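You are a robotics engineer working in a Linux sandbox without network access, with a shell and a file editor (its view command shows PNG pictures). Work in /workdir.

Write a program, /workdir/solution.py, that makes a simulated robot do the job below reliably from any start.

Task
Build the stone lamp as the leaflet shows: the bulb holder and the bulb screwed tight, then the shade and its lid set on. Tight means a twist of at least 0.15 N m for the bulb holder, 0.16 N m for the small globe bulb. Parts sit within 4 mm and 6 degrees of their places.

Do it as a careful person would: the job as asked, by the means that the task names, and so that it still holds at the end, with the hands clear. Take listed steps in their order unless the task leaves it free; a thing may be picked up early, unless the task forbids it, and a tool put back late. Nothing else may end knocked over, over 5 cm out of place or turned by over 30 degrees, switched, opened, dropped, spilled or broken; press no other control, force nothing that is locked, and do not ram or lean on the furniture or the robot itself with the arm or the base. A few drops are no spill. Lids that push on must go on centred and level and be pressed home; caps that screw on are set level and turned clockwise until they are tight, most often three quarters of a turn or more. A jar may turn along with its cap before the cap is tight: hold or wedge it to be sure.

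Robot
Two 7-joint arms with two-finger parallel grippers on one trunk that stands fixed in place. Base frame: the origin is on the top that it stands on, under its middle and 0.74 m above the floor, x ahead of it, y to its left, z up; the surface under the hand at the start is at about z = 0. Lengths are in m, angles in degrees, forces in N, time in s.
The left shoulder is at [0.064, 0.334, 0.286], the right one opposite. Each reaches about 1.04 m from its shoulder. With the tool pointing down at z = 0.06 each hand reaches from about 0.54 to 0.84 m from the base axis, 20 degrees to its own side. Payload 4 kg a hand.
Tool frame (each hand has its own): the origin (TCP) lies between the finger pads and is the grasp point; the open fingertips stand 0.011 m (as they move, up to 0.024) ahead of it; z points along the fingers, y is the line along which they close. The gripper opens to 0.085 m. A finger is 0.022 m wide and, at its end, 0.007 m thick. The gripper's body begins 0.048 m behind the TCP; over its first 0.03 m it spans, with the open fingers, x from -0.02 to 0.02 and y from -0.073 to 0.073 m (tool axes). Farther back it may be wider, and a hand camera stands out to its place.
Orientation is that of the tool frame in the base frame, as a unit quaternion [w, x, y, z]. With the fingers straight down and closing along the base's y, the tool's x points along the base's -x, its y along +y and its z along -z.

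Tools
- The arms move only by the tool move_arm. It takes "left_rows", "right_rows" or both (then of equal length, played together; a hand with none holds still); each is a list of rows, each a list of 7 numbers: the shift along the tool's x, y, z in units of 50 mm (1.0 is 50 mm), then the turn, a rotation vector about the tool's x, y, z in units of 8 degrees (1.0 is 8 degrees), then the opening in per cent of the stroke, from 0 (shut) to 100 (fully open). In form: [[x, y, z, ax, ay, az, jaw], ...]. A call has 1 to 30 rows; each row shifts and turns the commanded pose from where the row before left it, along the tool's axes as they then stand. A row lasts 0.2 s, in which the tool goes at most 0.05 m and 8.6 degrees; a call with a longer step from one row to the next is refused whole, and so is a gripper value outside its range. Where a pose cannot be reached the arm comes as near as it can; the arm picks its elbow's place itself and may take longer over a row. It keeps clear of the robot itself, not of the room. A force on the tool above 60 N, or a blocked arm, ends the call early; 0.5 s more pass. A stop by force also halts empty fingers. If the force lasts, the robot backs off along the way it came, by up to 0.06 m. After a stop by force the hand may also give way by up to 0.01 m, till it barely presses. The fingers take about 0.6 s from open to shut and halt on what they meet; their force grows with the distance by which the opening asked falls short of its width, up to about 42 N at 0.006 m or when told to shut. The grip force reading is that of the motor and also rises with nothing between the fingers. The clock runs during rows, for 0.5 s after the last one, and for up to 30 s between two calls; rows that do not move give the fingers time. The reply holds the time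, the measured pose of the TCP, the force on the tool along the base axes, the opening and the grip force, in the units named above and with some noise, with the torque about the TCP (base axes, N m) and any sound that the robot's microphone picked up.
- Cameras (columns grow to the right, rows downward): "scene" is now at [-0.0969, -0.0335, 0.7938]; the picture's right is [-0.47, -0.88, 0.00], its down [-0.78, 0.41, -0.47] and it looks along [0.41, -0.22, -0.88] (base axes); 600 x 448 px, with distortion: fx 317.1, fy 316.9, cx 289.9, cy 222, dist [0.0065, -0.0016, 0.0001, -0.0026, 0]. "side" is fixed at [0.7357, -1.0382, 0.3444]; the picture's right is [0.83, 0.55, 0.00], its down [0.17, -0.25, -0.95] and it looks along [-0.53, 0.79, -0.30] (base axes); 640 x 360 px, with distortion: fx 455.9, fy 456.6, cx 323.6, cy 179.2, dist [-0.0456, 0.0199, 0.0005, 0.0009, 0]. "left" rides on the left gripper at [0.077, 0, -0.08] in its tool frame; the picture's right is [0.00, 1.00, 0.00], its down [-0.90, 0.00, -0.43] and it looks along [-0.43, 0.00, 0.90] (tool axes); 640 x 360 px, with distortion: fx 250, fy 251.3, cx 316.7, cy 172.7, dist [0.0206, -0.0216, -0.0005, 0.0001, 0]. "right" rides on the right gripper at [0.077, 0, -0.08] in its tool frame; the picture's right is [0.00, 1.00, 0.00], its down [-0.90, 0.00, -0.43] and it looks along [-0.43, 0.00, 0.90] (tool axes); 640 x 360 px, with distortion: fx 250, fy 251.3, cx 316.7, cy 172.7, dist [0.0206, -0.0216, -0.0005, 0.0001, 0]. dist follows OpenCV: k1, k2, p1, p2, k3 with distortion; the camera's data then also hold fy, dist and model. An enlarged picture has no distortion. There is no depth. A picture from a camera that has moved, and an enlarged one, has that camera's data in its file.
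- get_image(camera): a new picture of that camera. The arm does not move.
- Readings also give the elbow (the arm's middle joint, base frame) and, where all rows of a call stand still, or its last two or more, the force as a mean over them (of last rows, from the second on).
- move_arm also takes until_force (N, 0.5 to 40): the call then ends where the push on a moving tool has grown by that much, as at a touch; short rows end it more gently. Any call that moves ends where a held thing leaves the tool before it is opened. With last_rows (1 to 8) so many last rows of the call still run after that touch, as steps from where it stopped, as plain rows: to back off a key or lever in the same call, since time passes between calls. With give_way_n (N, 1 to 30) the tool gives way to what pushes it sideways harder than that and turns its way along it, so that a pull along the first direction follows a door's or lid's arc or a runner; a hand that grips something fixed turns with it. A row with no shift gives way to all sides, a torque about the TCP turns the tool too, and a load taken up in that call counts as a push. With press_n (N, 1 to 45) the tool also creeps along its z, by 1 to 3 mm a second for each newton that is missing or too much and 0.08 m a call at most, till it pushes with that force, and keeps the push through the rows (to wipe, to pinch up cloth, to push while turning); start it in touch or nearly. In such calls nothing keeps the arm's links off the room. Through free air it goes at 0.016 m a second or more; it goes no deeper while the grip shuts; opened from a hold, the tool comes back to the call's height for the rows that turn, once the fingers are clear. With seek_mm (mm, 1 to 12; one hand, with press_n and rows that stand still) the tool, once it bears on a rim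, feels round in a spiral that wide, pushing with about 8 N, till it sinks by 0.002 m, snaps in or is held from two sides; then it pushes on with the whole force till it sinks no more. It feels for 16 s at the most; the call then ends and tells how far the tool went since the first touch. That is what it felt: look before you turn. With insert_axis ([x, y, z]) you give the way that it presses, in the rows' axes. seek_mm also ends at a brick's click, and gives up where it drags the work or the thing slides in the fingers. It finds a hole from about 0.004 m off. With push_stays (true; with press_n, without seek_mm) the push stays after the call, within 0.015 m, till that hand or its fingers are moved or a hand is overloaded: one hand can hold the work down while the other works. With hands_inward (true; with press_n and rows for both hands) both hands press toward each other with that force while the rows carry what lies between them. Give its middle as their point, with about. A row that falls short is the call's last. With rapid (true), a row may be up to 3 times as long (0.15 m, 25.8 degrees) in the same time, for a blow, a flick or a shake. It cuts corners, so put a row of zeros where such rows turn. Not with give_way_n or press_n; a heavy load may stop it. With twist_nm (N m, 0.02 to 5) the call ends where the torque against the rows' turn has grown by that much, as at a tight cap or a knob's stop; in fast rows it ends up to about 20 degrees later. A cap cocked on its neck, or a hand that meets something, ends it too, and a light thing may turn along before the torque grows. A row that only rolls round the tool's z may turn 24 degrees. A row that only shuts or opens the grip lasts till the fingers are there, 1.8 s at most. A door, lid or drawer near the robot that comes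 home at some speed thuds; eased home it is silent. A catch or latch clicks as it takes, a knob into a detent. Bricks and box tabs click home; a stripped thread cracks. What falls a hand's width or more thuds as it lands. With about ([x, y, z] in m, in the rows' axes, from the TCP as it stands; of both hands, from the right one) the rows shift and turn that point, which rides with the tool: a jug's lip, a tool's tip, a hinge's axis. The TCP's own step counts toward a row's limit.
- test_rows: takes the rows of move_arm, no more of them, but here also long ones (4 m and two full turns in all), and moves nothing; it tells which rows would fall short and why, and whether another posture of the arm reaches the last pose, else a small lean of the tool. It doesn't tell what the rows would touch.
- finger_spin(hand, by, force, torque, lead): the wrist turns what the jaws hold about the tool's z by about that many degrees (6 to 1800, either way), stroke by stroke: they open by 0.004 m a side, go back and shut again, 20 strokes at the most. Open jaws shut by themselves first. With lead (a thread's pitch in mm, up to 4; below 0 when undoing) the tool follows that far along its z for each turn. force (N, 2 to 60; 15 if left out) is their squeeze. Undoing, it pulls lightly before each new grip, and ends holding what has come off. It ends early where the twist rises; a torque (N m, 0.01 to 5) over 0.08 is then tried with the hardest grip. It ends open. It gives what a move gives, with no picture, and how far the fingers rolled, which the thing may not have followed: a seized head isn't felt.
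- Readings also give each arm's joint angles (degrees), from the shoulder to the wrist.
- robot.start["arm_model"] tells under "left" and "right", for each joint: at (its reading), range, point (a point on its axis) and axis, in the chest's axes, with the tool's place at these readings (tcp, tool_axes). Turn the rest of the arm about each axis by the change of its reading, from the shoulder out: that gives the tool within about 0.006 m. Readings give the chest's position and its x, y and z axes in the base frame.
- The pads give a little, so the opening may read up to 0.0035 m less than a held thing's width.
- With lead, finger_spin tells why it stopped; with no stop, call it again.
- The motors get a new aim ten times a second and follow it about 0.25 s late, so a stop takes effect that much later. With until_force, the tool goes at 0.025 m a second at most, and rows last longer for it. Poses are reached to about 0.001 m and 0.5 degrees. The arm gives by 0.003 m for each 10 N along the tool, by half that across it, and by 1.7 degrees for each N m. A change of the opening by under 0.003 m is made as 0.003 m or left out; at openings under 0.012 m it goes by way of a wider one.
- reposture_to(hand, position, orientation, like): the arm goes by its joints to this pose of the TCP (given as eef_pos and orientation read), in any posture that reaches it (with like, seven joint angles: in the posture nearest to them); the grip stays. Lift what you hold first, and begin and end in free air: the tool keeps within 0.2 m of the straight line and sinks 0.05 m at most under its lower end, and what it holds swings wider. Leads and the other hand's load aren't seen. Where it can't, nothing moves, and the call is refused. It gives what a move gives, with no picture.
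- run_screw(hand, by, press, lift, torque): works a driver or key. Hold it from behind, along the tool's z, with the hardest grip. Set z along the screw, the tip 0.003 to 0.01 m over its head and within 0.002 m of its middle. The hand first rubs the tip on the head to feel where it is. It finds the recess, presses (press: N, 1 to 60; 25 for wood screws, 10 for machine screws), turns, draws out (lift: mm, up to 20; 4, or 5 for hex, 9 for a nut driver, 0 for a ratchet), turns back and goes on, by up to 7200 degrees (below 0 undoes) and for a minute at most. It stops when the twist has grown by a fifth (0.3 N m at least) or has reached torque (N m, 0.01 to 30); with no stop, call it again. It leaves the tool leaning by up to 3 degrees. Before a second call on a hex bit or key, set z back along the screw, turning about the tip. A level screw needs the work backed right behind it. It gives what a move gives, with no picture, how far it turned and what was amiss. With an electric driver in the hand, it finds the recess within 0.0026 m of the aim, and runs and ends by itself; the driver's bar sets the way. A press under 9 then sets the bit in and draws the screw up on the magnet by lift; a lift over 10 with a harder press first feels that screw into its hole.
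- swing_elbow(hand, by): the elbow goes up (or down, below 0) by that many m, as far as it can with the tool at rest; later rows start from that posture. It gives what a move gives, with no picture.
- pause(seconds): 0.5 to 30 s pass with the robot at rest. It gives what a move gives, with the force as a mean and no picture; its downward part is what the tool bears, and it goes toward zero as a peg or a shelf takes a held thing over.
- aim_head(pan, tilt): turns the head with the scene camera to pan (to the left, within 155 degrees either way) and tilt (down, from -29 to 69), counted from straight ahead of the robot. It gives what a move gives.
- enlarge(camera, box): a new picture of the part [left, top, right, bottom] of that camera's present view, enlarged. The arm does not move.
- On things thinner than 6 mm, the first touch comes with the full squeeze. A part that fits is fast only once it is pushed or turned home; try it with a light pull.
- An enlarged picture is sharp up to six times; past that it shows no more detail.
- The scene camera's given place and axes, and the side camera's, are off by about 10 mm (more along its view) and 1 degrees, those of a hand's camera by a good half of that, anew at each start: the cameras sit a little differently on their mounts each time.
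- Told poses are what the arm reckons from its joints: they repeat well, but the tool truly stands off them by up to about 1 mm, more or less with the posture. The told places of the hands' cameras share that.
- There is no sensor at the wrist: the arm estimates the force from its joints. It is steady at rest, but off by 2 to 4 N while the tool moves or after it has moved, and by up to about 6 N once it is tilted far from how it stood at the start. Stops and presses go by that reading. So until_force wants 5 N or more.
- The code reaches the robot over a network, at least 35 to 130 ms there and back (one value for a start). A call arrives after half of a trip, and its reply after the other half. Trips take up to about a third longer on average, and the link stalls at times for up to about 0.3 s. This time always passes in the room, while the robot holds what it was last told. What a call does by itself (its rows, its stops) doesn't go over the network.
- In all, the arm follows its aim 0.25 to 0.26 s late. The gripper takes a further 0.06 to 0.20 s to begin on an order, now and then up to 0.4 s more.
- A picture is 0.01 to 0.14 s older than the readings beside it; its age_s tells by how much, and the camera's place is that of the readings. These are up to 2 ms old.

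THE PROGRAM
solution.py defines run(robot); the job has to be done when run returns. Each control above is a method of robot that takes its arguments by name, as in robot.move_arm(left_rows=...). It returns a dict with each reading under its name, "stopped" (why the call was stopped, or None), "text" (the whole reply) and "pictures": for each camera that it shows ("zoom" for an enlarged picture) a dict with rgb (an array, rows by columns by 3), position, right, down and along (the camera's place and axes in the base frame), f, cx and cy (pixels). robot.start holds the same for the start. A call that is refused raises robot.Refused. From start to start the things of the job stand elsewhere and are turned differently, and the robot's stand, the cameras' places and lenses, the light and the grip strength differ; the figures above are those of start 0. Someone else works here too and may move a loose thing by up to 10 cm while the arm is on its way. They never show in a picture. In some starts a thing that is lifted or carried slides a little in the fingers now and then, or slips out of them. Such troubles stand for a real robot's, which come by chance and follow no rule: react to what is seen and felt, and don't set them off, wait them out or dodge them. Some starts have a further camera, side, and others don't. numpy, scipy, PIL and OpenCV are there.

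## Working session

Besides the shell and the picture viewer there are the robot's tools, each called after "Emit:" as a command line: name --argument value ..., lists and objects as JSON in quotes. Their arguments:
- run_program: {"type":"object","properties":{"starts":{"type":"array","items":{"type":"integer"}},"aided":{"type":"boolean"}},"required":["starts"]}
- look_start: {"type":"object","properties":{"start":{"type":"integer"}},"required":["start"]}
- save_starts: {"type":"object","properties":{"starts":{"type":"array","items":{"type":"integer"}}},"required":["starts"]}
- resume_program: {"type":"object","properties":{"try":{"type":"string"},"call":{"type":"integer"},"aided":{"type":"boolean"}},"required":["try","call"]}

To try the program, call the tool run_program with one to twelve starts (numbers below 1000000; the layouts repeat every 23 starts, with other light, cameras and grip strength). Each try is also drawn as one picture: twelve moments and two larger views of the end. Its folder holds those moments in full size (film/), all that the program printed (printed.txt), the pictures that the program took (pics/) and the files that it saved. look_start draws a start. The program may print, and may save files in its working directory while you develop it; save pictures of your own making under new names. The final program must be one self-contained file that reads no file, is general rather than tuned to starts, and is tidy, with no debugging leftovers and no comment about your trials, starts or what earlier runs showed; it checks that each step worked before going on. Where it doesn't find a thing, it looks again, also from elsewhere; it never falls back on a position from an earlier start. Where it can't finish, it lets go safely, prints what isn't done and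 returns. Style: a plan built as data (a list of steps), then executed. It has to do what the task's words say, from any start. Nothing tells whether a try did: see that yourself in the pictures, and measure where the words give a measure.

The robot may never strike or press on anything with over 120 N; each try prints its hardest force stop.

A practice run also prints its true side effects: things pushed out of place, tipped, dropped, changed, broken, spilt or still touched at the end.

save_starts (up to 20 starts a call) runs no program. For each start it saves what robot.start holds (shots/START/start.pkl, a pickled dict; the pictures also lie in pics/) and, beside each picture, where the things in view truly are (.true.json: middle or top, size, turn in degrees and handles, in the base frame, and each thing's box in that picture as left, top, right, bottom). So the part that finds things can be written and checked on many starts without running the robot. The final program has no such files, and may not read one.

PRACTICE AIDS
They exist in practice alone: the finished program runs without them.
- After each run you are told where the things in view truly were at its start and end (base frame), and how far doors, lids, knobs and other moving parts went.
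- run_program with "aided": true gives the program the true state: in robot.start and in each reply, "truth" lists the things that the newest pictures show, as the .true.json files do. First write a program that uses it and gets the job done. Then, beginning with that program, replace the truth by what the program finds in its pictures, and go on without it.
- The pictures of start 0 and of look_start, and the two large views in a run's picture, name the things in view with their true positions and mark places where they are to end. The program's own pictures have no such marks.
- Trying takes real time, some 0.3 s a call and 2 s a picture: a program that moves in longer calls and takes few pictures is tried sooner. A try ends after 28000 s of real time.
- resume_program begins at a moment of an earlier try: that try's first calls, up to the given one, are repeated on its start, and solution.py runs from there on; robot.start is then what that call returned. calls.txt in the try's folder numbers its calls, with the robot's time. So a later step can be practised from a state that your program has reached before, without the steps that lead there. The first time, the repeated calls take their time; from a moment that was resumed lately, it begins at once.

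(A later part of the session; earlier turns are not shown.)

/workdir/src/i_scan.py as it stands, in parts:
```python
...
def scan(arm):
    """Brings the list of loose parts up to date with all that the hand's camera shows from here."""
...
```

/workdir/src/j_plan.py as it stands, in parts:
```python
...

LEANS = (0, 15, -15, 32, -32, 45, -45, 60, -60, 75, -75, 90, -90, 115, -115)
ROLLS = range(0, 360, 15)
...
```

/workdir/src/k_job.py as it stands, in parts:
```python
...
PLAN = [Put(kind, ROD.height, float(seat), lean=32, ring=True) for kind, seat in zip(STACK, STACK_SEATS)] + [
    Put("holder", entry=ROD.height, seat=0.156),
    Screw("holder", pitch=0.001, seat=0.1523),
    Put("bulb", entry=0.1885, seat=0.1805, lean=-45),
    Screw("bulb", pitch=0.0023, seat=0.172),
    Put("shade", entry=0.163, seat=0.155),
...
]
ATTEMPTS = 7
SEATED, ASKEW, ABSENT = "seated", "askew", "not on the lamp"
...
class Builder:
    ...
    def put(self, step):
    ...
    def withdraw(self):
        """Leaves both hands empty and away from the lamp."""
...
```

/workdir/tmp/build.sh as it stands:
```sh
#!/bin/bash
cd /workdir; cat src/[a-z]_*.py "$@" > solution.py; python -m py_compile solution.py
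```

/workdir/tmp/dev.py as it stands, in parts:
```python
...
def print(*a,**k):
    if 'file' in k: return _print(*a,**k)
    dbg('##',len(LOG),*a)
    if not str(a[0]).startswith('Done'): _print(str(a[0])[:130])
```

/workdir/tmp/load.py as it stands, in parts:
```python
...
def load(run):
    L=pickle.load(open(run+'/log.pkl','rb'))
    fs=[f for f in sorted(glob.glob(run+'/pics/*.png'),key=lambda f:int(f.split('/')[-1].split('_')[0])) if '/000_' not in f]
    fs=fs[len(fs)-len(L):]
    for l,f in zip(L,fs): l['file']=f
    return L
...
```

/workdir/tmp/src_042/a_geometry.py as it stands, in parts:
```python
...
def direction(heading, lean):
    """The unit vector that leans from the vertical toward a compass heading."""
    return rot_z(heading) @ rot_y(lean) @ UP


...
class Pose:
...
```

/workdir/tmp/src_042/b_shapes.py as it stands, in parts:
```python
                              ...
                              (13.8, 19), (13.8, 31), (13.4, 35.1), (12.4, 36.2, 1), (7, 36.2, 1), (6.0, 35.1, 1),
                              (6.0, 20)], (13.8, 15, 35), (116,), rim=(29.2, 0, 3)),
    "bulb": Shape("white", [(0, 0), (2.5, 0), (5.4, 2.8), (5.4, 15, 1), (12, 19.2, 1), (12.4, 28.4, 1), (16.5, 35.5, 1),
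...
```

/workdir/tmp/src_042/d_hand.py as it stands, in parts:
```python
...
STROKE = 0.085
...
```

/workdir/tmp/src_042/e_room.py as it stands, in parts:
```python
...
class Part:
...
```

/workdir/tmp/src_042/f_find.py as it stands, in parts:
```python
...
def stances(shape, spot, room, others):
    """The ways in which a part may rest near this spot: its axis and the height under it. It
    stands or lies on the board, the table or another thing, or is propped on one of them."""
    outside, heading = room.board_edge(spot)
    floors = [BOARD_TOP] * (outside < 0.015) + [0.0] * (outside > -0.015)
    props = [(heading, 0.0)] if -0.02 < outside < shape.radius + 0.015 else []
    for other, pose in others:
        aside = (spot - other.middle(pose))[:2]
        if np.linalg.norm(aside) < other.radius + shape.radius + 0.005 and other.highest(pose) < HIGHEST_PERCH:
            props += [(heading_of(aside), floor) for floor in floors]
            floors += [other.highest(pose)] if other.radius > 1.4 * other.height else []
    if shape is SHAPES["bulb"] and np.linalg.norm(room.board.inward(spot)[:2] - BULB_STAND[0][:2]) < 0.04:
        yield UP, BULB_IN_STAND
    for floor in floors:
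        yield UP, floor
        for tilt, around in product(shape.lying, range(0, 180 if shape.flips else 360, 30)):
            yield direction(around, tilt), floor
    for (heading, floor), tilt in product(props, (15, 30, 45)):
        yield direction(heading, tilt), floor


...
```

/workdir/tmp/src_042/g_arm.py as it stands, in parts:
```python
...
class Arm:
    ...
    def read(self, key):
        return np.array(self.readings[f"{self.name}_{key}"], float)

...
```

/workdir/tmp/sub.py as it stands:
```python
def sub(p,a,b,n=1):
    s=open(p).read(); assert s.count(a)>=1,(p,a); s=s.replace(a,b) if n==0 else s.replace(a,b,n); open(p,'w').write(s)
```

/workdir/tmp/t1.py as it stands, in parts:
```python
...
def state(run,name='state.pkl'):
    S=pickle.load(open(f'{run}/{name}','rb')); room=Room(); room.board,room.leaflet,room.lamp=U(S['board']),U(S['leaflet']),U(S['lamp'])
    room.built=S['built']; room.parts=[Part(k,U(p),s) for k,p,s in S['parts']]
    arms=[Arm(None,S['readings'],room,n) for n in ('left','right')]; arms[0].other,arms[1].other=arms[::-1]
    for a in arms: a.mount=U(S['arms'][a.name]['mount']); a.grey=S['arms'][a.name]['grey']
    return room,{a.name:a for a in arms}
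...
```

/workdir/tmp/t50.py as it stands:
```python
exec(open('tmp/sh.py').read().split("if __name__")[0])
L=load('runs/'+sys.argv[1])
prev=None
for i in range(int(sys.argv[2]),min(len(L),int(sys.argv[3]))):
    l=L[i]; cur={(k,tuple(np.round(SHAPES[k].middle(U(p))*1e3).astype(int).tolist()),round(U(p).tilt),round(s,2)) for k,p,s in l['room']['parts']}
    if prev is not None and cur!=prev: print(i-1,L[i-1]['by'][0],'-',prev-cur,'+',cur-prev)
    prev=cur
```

```bash
cd /workdir && cat > tmp/res.py <<'E'
# res.py run:picindex ...  -> tmp/restore.py ; prints the call number of each picture
import sys,pickle,base64,json; sys.path.insert(0,'tmp')
from load import load
D=[]
for a in sys.argv[1:]:
    r,i=a.split(':'); run='runs/'+r; L=load(run); i=int(i); l=L[i]; S=pickle.load(open(run+'/state.pkl','rb'))
    D.append(dict(room=l['room'],arms=S['arms'],held=l['held'],cam=l['cam'],key=list(l['st']['left_eef_pos'])+list(l['st']['right_eef_pos'])+[l['st']['t']*1e-3],
      lens={c:{q:json.load(open(f'{run}/pics/000_{c}.json'))[q] for q in('f','cx','cy')} for c in('left','right')}))
    print(r,'call',[x.split()[0] for x in open(run+'/calls.txt') if x.split()[-1]=='enlarge'][i],l['tag'],l['by'])
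open('tmp/restore.py','w').write(f'''
import base64
def restore(robot):
    D=pickle.loads(base64.b64decode({base64.b64encode(pickle.dumps(D))!r})); U=lambda x:None if x is None else Pose(*x)
    st=robot.start; key=np.array(list(st['left_eef_pos'])+list(st['right_eef_pos'])+[st['t']*1e-3]); d=min(D,key=lambda d:np.linalg.norm(d['key']-key))
    st['pictures']=d['lens']
    b=Builder(robot); room=b.room; S=d['room']
    room.board,room.leaflet,room.lamp=U(S['board']),U(S['leaflet']),U(S['lamp']); room.built=S['built']; room.to_build=S['to_build']; room.parts=[Part(k,U(p),s) for k,p,s in S['parts']]
    for a in b.arms:
        a.mount=U(d['arms'][a.name]['mount']); a.grey=d['arms'][a.name]['grey']; a.jaws=min(STROKE,a.opening)
        if a.name==d['cam']:
            b.busy=a
            if d['held']: a.held=Part(d['held'][0],U(d['held'][1])); a.jaws=0
    return b
''')
E
cat > tmp/x12.py <<'E'

def run(robot):
    b=restore(robot); st=[s for s in PLAN if isinstance(s,Put)][len(b.room.built)]
    try: scan(b.busy); b.put(st); print(f'OK {st}')
    except Trouble as e: print(f'Stopped {st}: {e}')
    finally: b.withdraw()
E
python tmp/res.py 042_start1:199 042_start3:127 042_start13:143 042_start17:125 042_start82:176; tmp/build.sh tmp/dev.py tmp/restore.py tmp/x12.py
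```

```text
042_start1 call 961 14 lid ['scan', 'put', 'run']
042_start3 call 381 9 spacer ['scan', 'put', 'run']
042_start13 call 426 11 holder ['scan', 'put', 'run']
042_start17 call 397 10 white stone ['scan', 'put', 'run']
042_start82 call 632 12 bulb ['scan', 'put', 'run']
```

Emit:
resume_program --try "042_start3" --call 381 --aided true

```text
start 3: the program ran to its end; ended at 764 s after 35 calls; force stops 0; side effects: none; picture: runs/043_start3/film.png
truly, at the start (base frame, m): green stone disc middle [0.325, 0.291, 0.019], turned -180.0 degrees; brass spacer middle [0.396, -0.234, 0.017], turned -140.0 degrees; red stone disc middle [0.167, 0.424, 0.014], turned -164.0 degrees; brass spacer middle [0.379, -0.338, 0.005], turned -26.0 degrees; blue stone disc middle [0.263, 0.391, 0.019], turned 131.0 degrees; brass spacer middle [0.226, -0.197, 0.017], turned -67.0 degrees; yellow stone disc middle [0.359, 0.362, 0.019], turned -90.0 degrees; brass spacer middle [0.418, 0.02, 0.011], turned -35.0 degrees; purple stone disc middle [0.392, 0.243, 0.019], turned -100.0 degrees; brass spacer middle [0.251, -0.017, 0.017], turned 34.0 degrees; white stone disc middle [0.202, 0.322, 0.019], turned -82.0 degrees; amber lamp shade middle [0.317, -0.261, 0.051], turned -142.0 degrees; brass shade lid middle [0.219, -0.332, 0.02], turned 84.0 degrees; bulb holder middle [0.371, 0.122, 0.03], turned 103.0 degrees; small globe bulb middle [0.229, -0.061, 0.025], turned 132.0 degrees; lamp leaflet middle [0.527, 0.27, 0.133], turned -90.0 degrees
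truly, at the end (base frame, m): green stone disc middle [0.245, 0.086, 0.048], turned -173.0 degrees; brass spacer middle [0.245, 0.085, 0.125], turned -141.0 degrees; red stone disc middle [0.245, 0.085, 0.07], turned -147.0 degrees; brass spacer middle [0.245, 0.086, 0.103], turned 65.0 degrees; blue stone disc middle [0.246, 0.085, 0.092], turned 81.0 degrees; brass spacer middle [0.245, 0.085, 0.081], turned -97.0 degrees; yellow stone disc middle [0.245, 0.086, 0.114], turned -89.0 degrees; brass spacer middle [0.245, 0.085, 0.059], turned 109.0 degrees; purple stone disc middle [0.246, 0.086, 0.135], turned -10.0 degrees; brass spacer middle [0.245, 0.086, 0.146], turned 60.0 degrees; white stone disc middle [0.201, 0.321, 0.019], turned -83.0 degrees; amber lamp shade middle [0.317, -0.261, 0.051], turned -142.0 degrees; brass shade lid middle [0.219, -0.332, 0.02], turned 84.0 degrees; bulb holder middle [0.371, 0.122, 0.03], turned 103.0 degrees; small globe bulb middle [0.229, -0.061, 0.025], turned 132.0 degrees; lamp leaflet middle [0.527, 0.27, 0.133], turned -90.0 degrees
truly, parts that move: iron heat dial turns from 0 (shut) to 270 (open) degrees: 0 at the start, 0 to 0 on the way, 0 at the end
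OK put the spacer on
cpu 66 t 763.9 pics 9 calls 26 built 10
```

Emit:
resume_program --try "042_start17" --call 397 --aided true

```text
start 17: the program ran to its end; ended at 856 s after 112 calls; force stops 0; side effects: none; picture: runs/044_start17/film.png
truly, at the start (base frame, m): green stone disc middle [0.322, 0.213, 0.019], turned -58.0 degrees; brass spacer middle [0.406, 0.023, 0.017], turned 142.0 degrees; red stone disc middle [0.256, 0.416, 0.016], turned -57.0 degrees; brass spacer middle [0.42, -0.252, 0.01], turned 86.0 degrees; blue stone disc middle [0.21, 0.207, 0.019], turned 10.0 degrees; brass spacer middle [0.422, -0.054, 0.005], turned -31.0 degrees; yellow stone disc middle [0.341, 0.402, 0.019], turned -155.0 degrees; brass spacer middle [0.278, -0.173, 0.017], turned -140.0 degrees; purple stone disc middle [0.361, 0.116, 0.019], turned 14.0 degrees; brass spacer middle [0.285, -0.011, 0.017], turned 94.0 degrees; white stone disc middle [0.218, 0.334, 0.019], turned -12.0 degrees; amber lamp shade middle [0.401, -0.134, 0.051], turned -76.0 degrees; brass shade lid middle [0.368, -0.347, 0.014], turned -110.0 degrees; bulb holder middle [0.184, -0.152, 0.03], turned -163.0 degrees; small globe bulb middle [0.218, -0.064, 0.026], turned -176.0 degrees; lamp leaflet middle [0.531, 0.27, 0.133], turned -91.0 degrees
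truly, at the end (base frame, m): green stone disc middle [0.245, 0.086, 0.048], turned -43.0 degrees; brass spacer middle [0.246, 0.085, 0.081], turned 112.0 degrees; red stone disc middle [0.245, 0.085, 0.07], turned -178.0 degrees; brass spacer middle [0.245, 0.085, 0.059], turned -145.0 degrees; blue stone disc middle [0.245, 0.085, 0.092], turned -6.0 degrees; brass spacer middle [0.245, 0.085, 0.124], turned -47.0 degrees; yellow stone disc middle [0.245, 0.085, 0.113], turned -100.0 degrees; brass spacer middle [0.244, 0.085, 0.103], turned -126.0 degrees; purple stone disc middle [0.245, 0.085, 0.135], turned 30.0 degrees; brass spacer middle [0.245, 0.085, 0.146], turned 94.0 degrees; white stone disc middle [0.245, 0.085, 0.157], turned -142.0 degrees; amber lamp shade middle [0.401, -0.134, 0.051], turned -76.0 degrees; brass shade lid middle [0.368, -0.347, 0.014], turned -110.0 degrees; bulb holder middle [0.184, -0.152, 0.03], turned -163.0 degrees; small globe bulb middle [0.217, -0.071, 0.026], turned -125.0 degrees; lamp leaflet middle [0.531, 0.27, 0.133], turned -91.0 degrees
Trying again to put the white stone on: the white stone was hemmed in and had to be slid out first.
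Trying again to put the white stone on: the white stone was hemmed in and had to be slid out first.
OK put the white stone on
cpu 72 t 855.8 pics 49 calls 63 built 11
```

Emit:
resume_program --try "042_start13" --call 426 --aided true

```text
start 13: the program ran to its end; ended at 3425 s after 592 calls; force stops 0; side effects: none; picture: runs/045_start13/film.png
truly, at the start (base frame, m): green stone disc middle [0.255, 0.106, 0.019], turned 92.0 degrees; brass spacer middle [0.398, -0.284, 0.017], turned 7.0 degrees; red stone disc middle [0.17, 0.116, 0.016], turned 155.0 degrees; brass spacer middle [0.292, -0.395, 0.017], turned -80.0 degrees; blue stone disc middle [0.155, -0.01, 0.019], turned 72.0 degrees; brass spacer middle [0.393, -0.516, 0.017], turned -122.0 degrees; yellow stone disc middle [0.34, 0.029, 0.019], turned 120.0 degrees; brass spacer middle [0.403, -0.47, 0.017], turned -167.0 degrees; purple stone disc middle [0.138, -0.122, 0.014], turned 29.0 degrees; brass spacer middle [0.293, -0.314, 0.017], turned 127.0 degrees; white stone disc middle [0.25, -0.097, 0.019], turned 80.0 degrees; amber lamp shade middle [0.308, -0.631, 0.046], turned -115.0 degrees; brass shade lid middle [0.365, -0.368, 0.026], turned -77.0 degrees; bulb holder middle [0.208, -0.426, 0.03], turned 45.0 degrees; small globe bulb middle [0.393, -0.575, 0.026], turned -143.0 degrees; lamp leaflet middle [0.529, -0.029, 0.133], turned -89.0 degrees
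truly, at the end (base frame, m): green stone disc middle [0.246, -0.215, 0.048], turned 93.0 degrees; brass spacer middle [0.245, -0.215, 0.146], turned 22.0 degrees; red stone disc middle [0.245, -0.215, 0.07], turned -86.0 degrees; brass spacer middle [0.245, -0.215, 0.059], turned -83.0 degrees; blue stone disc middle [0.246, -0.215, 0.092], turned 86.0 degrees; brass spacer middle [0.245, -0.215, 0.102], turned -126.0 degrees; yellow stone disc middle [0.245, -0.215, 0.113], turned -45.0 degrees; brass spacer middle [0.245, -0.215, 0.124], turned -170.0 degrees; purple stone disc middle [0.245, -0.215, 0.135], turned 71.0 degrees; brass spacer middle [0.245, -0.215, 0.081], turned 142.0 degrees; white stone disc middle [0.245, -0.215, 0.157], turned 52.0 degrees; amber lamp shade middle [0.308, -0.632, 0.046], turned -115.0 degrees; brass shade lid middle [0.365, -0.368, 0.026], turned -77.0 degrees; bulb holder middle [0.084, -0.248, 0.018], turned 121.0 degrees; small globe bulb middle [0.391, -0.572, 0.026], turned 179.0 degrees
truly, parts that move: iron heat dial turns from 0 (shut) to 270 (open) degrees: 0 at the start, 0 to 0 on the way, 0 at the end
Trying again to put the holder on: the holder is not where it was seen.
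Trying again to put the holder on: the holder is not where it was seen.
Trying again to put the holder on: the holder is not where it was seen.
Trying again to put the holder on: the holder is not where it was seen.
Trying again to put the holder on: the holder is not where it was seen.
Trying again to put the holder on: the holder is not where it was seen.
Trying again to put the holder on: the holder is not where it was seen.
Stopped put the holder on: it did not work in several attempts
cpu 1929 t 3425.4 pics 297 calls 295 built 11
```

Emit:
resume_program --try "042_start82" --call 632 --aided true

```text
start 82: the program ran to its end; ended at 1248 s after 63 calls; force stops 0; side effects: none; picture: runs/046_start82/film.png
truly, at the start (base frame, m): green stone disc middle [0.255, 0.106, 0.019], turned 92.0 degrees; brass spacer middle [0.398, -0.284, 0.017], turned 7.0 degrees; red stone disc middle [0.17, 0.116, 0.016], turned 155.0 degrees; brass spacer middle [0.292, -0.395, 0.017], turned -80.0 degrees; blue stone disc middle [0.155, -0.01, 0.019], turned 72.0 degrees; brass spacer middle [0.393, -0.516, 0.017], turned -122.0 degrees; yellow stone disc middle [0.34, 0.029, 0.019], turned 120.0 degrees; brass spacer middle [0.403, -0.47, 0.017], turned -167.0 degrees; purple stone disc middle [0.138, -0.122, 0.014], turned 29.0 degrees; brass spacer middle [0.293, -0.314, 0.017], turned 127.0 degrees; white stone disc middle [0.25, -0.097, 0.019], turned 80.0 degrees; amber lamp shade middle [0.308, -0.631, 0.046], turned -115.0 degrees; brass shade lid middle [0.365, -0.368, 0.026], turned -77.0 degrees; bulb holder middle [0.208, -0.426, 0.03], turned 45.0 degrees; small globe bulb middle [0.392, -0.575, 0.026], turned -143.0 degrees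; lamp leaflet middle [0.529, -0.029, 0.133], turned -89.0 degrees
truly, at the end (base frame, m): green stone disc middle [0.245, -0.214, 0.047], turned 93.0 degrees; brass spacer middle [0.245, -0.214, 0.058], turned -25.0 degrees; red stone disc middle [0.245, -0.214, 0.069], turned -71.0 degrees; brass spacer middle [0.245, -0.214, 0.08], turned -71.0 degrees; blue stone disc middle [0.245, -0.214, 0.091], turned -131.0 degrees; brass spacer middle [0.244, -0.214, 0.102], turned -127.0 degrees; yellow stone disc middle [0.244, -0.214, 0.113], turned -48.0 degrees; brass spacer middle [0.245, -0.214, 0.124], turned -172.0 degrees; purple stone disc middle [0.245, -0.215, 0.135], turned 33.0 degrees; brass spacer middle [0.245, -0.215, 0.146], turned -57.0 degrees; white stone disc middle [0.244, -0.215, 0.157], turned 65.0 degrees; amber lamp shade middle [0.308, -0.632, 0.046], turned -116.0 degrees; brass shade lid middle [0.365, -0.368, 0.026], turned -77.0 degrees; bulb holder middle [0.245, -0.214, 0.181], turned 71.0 degrees; small globe bulb middle [0.245, -0.214, 0.22], turned 70.0 degrees
Trying again to put the bulb on: the bulb was hemmed in and had to be slid out first.
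Trying again to put the bulb on: the bulb was hemmed in and had to be slid out first.
OK put the bulb on
cpu 67 t 1248.2 pics 20 calls 43 built 13
```

Emit:
resume_program --try "042_start1" --call 961 --aided true

```text
start 1: the program ran to its end; ended at 1803 s after 53 calls; force stops 0; side effects: lamp holder was dropped, not set down; lamp shade was dropped, not set down; lamp stone was dropped, not set down; picture: runs/047_start1/film.png
truly, at the start (base frame, m): green stone disc middle [0.34, 0.485, 0.019], turned -90.0 degrees; brass spacer middle [0.354, 0.044, 0.017], turned 75.0 degrees; red stone disc middle [0.373, 0.605, 0.019], turned -52.0 degrees; brass spacer middle [0.31, 0.192, 0.017], turned 123.0 degrees; blue stone disc middle [0.164, 0.415, 0.019], turned -150.0 degrees; brass spacer middle [0.375, 0.19, 0.017], turned 139.0 degrees; yellow stone disc middle [0.164, 0.493, 0.019], turned -177.0 degrees; brass spacer middle [0.36, -0.168, 0.005], turned 47.0 degrees; purple stone disc middle [0.367, 0.397, 0.019], turned 100.0 degrees; brass spacer middle [0.257, 0.185, 0.017], turned 128.0 degrees; white stone disc middle [0.264, 0.478, 0.019], turned 119.0 degrees; amber lamp shade middle [0.39, 0.118, 0.051], turned -11.0 degrees; brass shade lid middle [0.426, -0.099, 0.021], turned -77.0 degrees; bulb holder middle [0.192, 0.005, 0.03], turned -45.0 degrees; small globe bulb middle [0.253, 0.098, 0.025], turned 36.0 degrees; lamp leaflet middle [0.532, 0.46, 0.133], turned -90.0 degrees
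truly, at the end (base frame, m): green stone disc middle [0.247, 0.283, 0.047], turned -4.0 degrees; brass spacer middle [0.247, 0.282, 0.08], turned 100.0 degrees; red stone disc middle [0.248, 0.283, 0.069], turned -148.0 degrees; brass spacer middle [0.247, 0.283, 0.102], turned 45.0 degrees; blue stone disc middle [0.247, 0.282, 0.091], turned 175.0 degrees; brass spacer middle [0.247, 0.282, 0.124], turned -76.0 degrees; yellow stone disc middle [0.247, 0.283, 0.113], turned 179.0 degrees; brass spacer middle [0.247, 0.283, 0.058], turned 41.0 degrees; purple stone disc middle [0.247, 0.282, 0.135], turned 115.0 degrees; brass spacer middle [0.247, 0.283, 0.146], turned -104.0 degrees; white stone disc middle [0.247, 0.283, 0.157], turned 142.0 degrees; amber lamp shade middle [0.247, 0.282, 0.205], turned -8.0 degrees; brass shade lid middle [0.247, 0.282, 0.256], turned -84.0 degrees; bulb holder middle [0.247, 0.283, 0.181], turned -111.0 degrees; small globe bulb middle [0.247, 0.283, 0.213], turned -73.0 degrees
truly, parts that move: iron heat dial turns from 0 (shut) to 270 (open) degrees: 0 at the start, 0 to 0 on the way, 0 at the end
Trying again to put the lid on: the lid lay head down and had to be turned over first.
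OK put the lid on
cpu 16 t 1802.5 pics 11 calls 42 built 15
```

```bash
cd /workdir && python tmp/t50.py 045_start13 0 42 | cut -c1-160; grep -v "^##" runs/045_start13/dbg.txt | head -5 | cut -c1-200; python tmp/sh.py 045_start13 4 1 2r 3 4r 5 6r 7 8
```

```text
1 examine - set() + {('holder', (67, -248, 20), 116, 0.35)}
3 examine - {('holder', (67, -248, 20), 116, 0.35)} + set()
7 examine - set() + {('holder', (66, -248, 21), 113, 0.34)}
9 examine - {('holder', (66, -248, 21), 113, 0.34)} + set()
13 examine - set() + {('holder', (67, -248, 21), 113, 0.37)}
15 examine - {('holder', (67, -248, 21), 113, 0.37)} + set()
22 examine - {('lid', (364, -369, 26), 0, 0.56)} + {('lid', (78, -239, 14), 175, 0.37)}
23 examine - {('lid', (78, -239, 14), 175, 0.37)} + {('lid', (366, -369, 26), 0, 0.59)}
30 examine - set() + {('holder', (70, -251, 21), 126, 0.48)}
32 examine - {('holder', (70, -251, 21), 126, 0.48)} + set()
38 examine - {('lid', (366, -369, 26), 0, 0.59)} + {('lid', (78, -239, 14), 175, 0.36)}
39 examine - {('lid', (78, -239, 14), 175, 0.36)} + {('lid', (365, -369, 26), 0, 0.61)}
```

View /workdir/tmp/a.png

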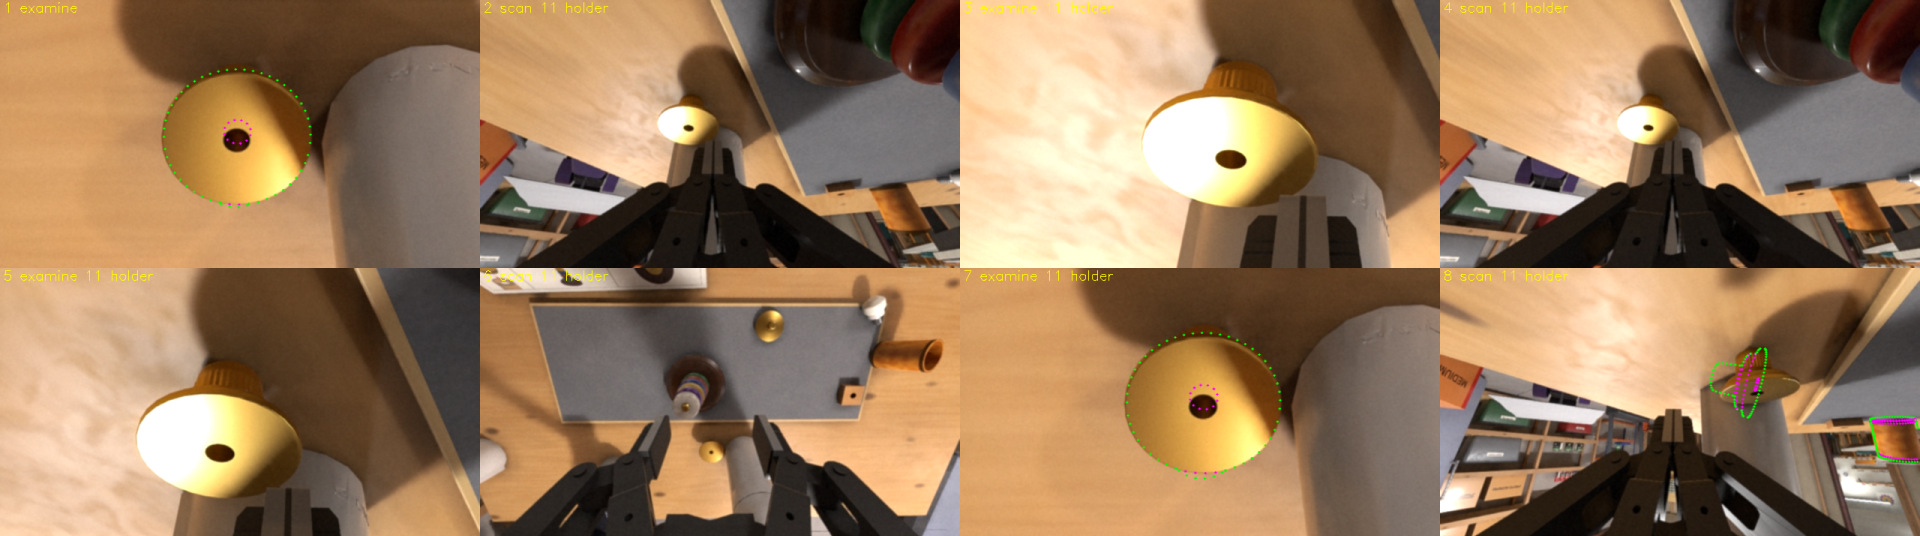

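```bash
cd /workdir && cat > tmp/e1.py <<'E'
exec(open('tmp/sub.py').read())
sub('src/b_shapes.py','(13.8, 15, 35), (116,), rim','(13.8, 15, 35), (116, 180), rim')
sub('src/f_find.py','''            yield direction(around, tilt), floor
''','''            if tilt < 180 or around == 0:
                yield direction(around, tilt), floor
''')
E
python tmp/e1.py; tmp/build.sh tmp/dev.py tmp/restore.py tmp/x12.py; cat tmp/t46.py; (python tmp/t46.py x > tmp/t46.out 2>&1 &)
```

```text
exec(open('tmp/sh.py').read().split("if __name__")[0])
import glob,multiprocessing as mp,collections
def one(r):
    L=load(r); out=[]; rng=np.random.default_rng(0); seen=collections.Counter()
    for i,l in enumerate(L):
        if l['by'][0]!='examine' or not l['truth']: continue
        v=lv(l); room=roomof(l); px=np.array(l['shape'][1::-1])/2
        T=[t for t in things(l) if kind(t['name']) in SHAPES and t['centre'][2]<.06 and v.camera.inward(np.array(t['centre']))[2]>0]
        if not T: continue
        t=min(T,key=lambda t:np.linalg.norm(v.project(np.array(t['centre']))-px)); c=np.array(t['centre']); k=kind(t['name']); sh=SHAPES[k]; z=v.camera.inward(c)[2]
        if np.linalg.norm(v.project(c)-px)*z/v.f>.02 or not v.shows(c): continue
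        if np.hypot(*(c-room.lamp.p)[:2])<.02: continue
        plain=t['tilt'] in(0,180) and k in STACK; seen[plain]+=1
        if plain and seen[plain]%4: continue
        kinds=[q for q in next((g for g in LOOKALIKES if k in g),[k]) if q in room.to_build]
        if k not in kinds: continue
        others=room.lamp_pieces()+[(q.shape,q.pose) for q in room.apart_from(k,c)]
        a=rng.uniform(0,6.28); seed=v.project(c)+np.array([np.cos(a),np.sin(a)])*rng.uniform(.05,.25)*sh.size*v.f/z
        t0=time.time(); p=identify(kinds,v,v.ground(seed,.02),room,others); t0=time.time()-t0
        dt=abs(p.pose.tilt-t['tilt']); dt=min(dt,abs(180-p.pose.tilt-t['tilt'])) if sh.flips else dt
        ok=p.kind==k and np.linalg.norm(p.middle-c)<(.007 if k in('bulb','shade') else .005) and dt<12
        out.append((k if k not in STACK else k[-6:].strip()+('' if plain else '/'),'ok' if ok and p.score>PLAIN_ENOUGH else 'none' if p.score<=PLAIN_ENOUGH else 'WRONG',t0,f"{r[5:]} {i} {k} z{z:.2f} got {p.kind} {p.score:.2f} d{1e3*np.linalg.norm(p.middle-c):.0f} tilt {p.pose.tilt:.0f}/{t['tilt']}"))
    return out
with mp.Pool(2) as P: R=sum(P.map(one,sorted(glob.glob('runs/03[24]_start*'))),[])
for k in sorted({r[0] for r in R}): print(k,dict(collections.Counter(r[1] for r in R if r[0]==k)),f"{np.mean([r[2] for r in R if r[0]==k]):.1f}s")
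if len(sys.argv)>1:
    for r in R:
        if r[1]=='WRONG': print(r[3])
```

Emit:
resume_program --try "042_start13" --call 426 --aided true

```text
start 13: the program ran to its end; ended at 954 s after 75 calls; force stops 0; side effects: none; picture: runs/048_start13/film.png
truly, at the start (base frame, m): green stone disc middle [0.255, 0.106, 0.019], turned 92.0 degrees; brass spacer middle [0.398, -0.284, 0.017], turned 7.0 degrees; red stone disc middle [0.17, 0.116, 0.016], turned 155.0 degrees; brass spacer middle [0.292, -0.395, 0.017], turned -80.0 degrees; blue stone disc middle [0.155, -0.01, 0.019], turned 72.0 degrees; brass spacer middle [0.393, -0.516, 0.017], turned -122.0 degrees; yellow stone disc middle [0.34, 0.029, 0.019], turned 120.0 degrees; brass spacer middle [0.403, -0.47, 0.017], turned -167.0 degrees; purple stone disc middle [0.138, -0.122, 0.014], turned 29.0 degrees; brass spacer middle [0.293, -0.314, 0.017], turned 127.0 degrees; white stone disc middle [0.25, -0.097, 0.019], turned 80.0 degrees; amber lamp shade middle [0.308, -0.631, 0.046], turned -115.0 degrees; brass shade lid middle [0.365, -0.368, 0.026], turned -77.0 degrees; bulb holder middle [0.208, -0.426, 0.03], turned 45.0 degrees; small globe bulb middle [0.393, -0.575, 0.026], turned -143.0 degrees; lamp leaflet middle [0.529, -0.029, 0.133], turned -89.0 degrees
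truly, at the end (base frame, m): green stone disc middle [0.246, -0.215, 0.048], turned 93.0 degrees; brass spacer middle [0.245, -0.215, 0.146], turned 22.0 degrees; red stone disc middle [0.245, -0.215, 0.07], turned -86.0 degrees; blue stone disc middle [0.246, -0.215, 0.092], turned 86.0 degrees; yellow stone disc middle [0.245, -0.215, 0.113], turned -45.0 degrees; brass spacer middle [0.245, -0.215, 0.124], turned -170.0 degrees; purple stone disc middle [0.245, -0.215, 0.135], turned 71.0 degrees; white stone disc middle [0.245, -0.215, 0.157], turned 52.0 degrees; amber lamp shade middle [0.308, -0.632, 0.046], turned -115.0 degrees; brass shade lid middle [0.365, -0.368, 0.026], turned -77.0 degrees; bulb holder middle [0.098, -0.164, 0.018], turned 121.0 degrees; small globe bulb middle [0.391, -0.572, 0.026], turned 179.0 degrees
Trying again to put the holder on: the holder was hemmed in and had to be slid out first.
Trying again to put the holder on: the holder was hemmed in and had to be slid out first.
Trying again to put the holder on: the holder was hemmed in and had to be slid out first.
Trying again to put the holder on: the holder was hemmed in and had to be slid out first.
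Trying again to put the holder on: no hand can get at the holder.
Trying again to put the holder on: no hand can get at the holder.
Trying again to put the holder on: no hand can get at the holder.
Stopped put the holder on: it did not work in several attempts
cpu 97 t 954.1 pics 26 calls 49 built 11
```

```bash
cd /workdir && sed -i 's/90, -90, 115, -115)/90, -90, 115, -115, 135, -135)/' src/j_plan.py && sed -i 's/^ATTEMPTS = 7/ATTEMPTS = 10/' src/k_job.py && tmp/build.sh tmp/dev.py tmp/restore.py tmp/x12.py; sleep 120; cat tmp/t46.out
```

```text
(no output)
```

Emit:
resume_program --try "042_start13" --call 426 --aided true

```text
start 13: the program ran to its end; ended at 918 s after 67 calls; force stops 0; side effects: none; picture: runs/049_start13/film.png
truly, at the start (base frame, m): green stone disc middle [0.255, 0.106, 0.019], turned 92.0 degrees; brass spacer middle [0.398, -0.284, 0.017], turned 7.0 degrees; red stone disc middle [0.17, 0.116, 0.016], turned 155.0 degrees; brass spacer middle [0.292, -0.395, 0.017], turned -80.0 degrees; blue stone disc middle [0.155, -0.01, 0.019], turned 72.0 degrees; brass spacer middle [0.393, -0.516, 0.017], turned -122.0 degrees; yellow stone disc middle [0.34, 0.029, 0.019], turned 120.0 degrees; brass spacer middle [0.403, -0.47, 0.017], turned -167.0 degrees; purple stone disc middle [0.138, -0.122, 0.014], turned 29.0 degrees; brass spacer middle [0.293, -0.314, 0.017], turned 127.0 degrees; white stone disc middle [0.25, -0.097, 0.019], turned 80.0 degrees; amber lamp shade middle [0.308, -0.631, 0.046], turned -115.0 degrees; brass shade lid middle [0.365, -0.368, 0.026], turned -77.0 degrees; bulb holder middle [0.208, -0.426, 0.03], turned 45.0 degrees; small globe bulb middle [0.393, -0.575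, 0.026], turned -143.0 degrees; lamp leaflet middle [0.529, -0.029, 0.133], turned -89.0 degrees
truly, at the end (base frame, m): green stone disc middle [0.246, -0.215, 0.048], turned 93.0 degrees; brass spacer middle [0.245, -0.215, 0.146], turned 22.0 degrees; red stone disc middle [0.245, -0.215, 0.07], turned -86.0 degrees; blue stone disc middle [0.246, -0.215, 0.092], turned 86.0 degrees; yellow stone disc middle [0.245, -0.215, 0.113], turned -45.0 degrees; brass spacer middle [0.245, -0.215, 0.124], turned -170.0 degrees; purple stone disc middle [0.245, -0.215, 0.135], turned 71.0 degrees; white stone disc middle [0.245, -0.215, 0.157], turned 52.0 degrees; amber lamp shade middle [0.308, -0.632, 0.046], turned -115.0 degrees; brass shade lid middle [0.365, -0.368, 0.026], turned -77.0 degrees; bulb holder middle [0.245, -0.215, 0.186], turned -14.0 degrees; small globe bulb middle [0.391, -0.572, 0.026], turned 179.0 degrees
Trying again to put the holder on: the holder lay head down and had to be turned over first.
Trying again to put the holder on: the holder slipped out of the left hand.
OK put the holder on
cpu 55 t 917.5 pics 14 calls 53 built 12
```

```bash
cd /workdir; cat tmp/t46.out | tail -40; awk 'length>120 {print FILENAME": "FNR}' src/*.py; wc -l src/*.py; ps aux | grep python | head
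```

```text
bulb {'WRONG': 2, 'ok': 34} 1.9s
holder {'ok': 25} 1.9s
lid {'ok': 25, 'WRONG': 1} 1.8s
shade {'ok': 148, 'none': 94} 1.3s
spacer {'ok': 41} 2.7s
spacer/ {'ok': 16, 'WRONG': 4} 4.1s
stone {'ok': 36} 1.2s
stone/ {'ok': 35} 1.9s
032_start16 45 bulb z0.47 got bulb 0.34 d12 tilt 43/75
032_start16 75 spacer z0.17 got spacer 0.48 d1 tilt 43/90
032_start16 136 bulb z0.17 got bulb 0.25 d20 tilt 68/75
032_start17 58 lid z0.44 got lid 0.57 d8 tilt 0/0
032_start17 93 spacer z0.18 got spacer 0.54 d6 tilt 33/37
032_start17 153 spacer z0.18 got spacer 0.52 d6 tilt 33/37
032_start17 155 spacer z0.21 got spacer 0.46 d6 tilt 21/37
src/j_plan.py: 218
   117 src/a_geometry.py
   129 src/b_shapes.py
   217 src/c_vision.py
    59 src/d_hand.py
   133 src/e_room.py
    96 src/f_find.py
   262 src/g_arm.py
   220 src/h_survey.py
    87 src/i_scan.py
   289 src/j_plan.py
   515 src/k_job.py
  2124 total
agent    11499  0.0  0.0   4320  2692 ?        S    10:28   0:00 grep python
```

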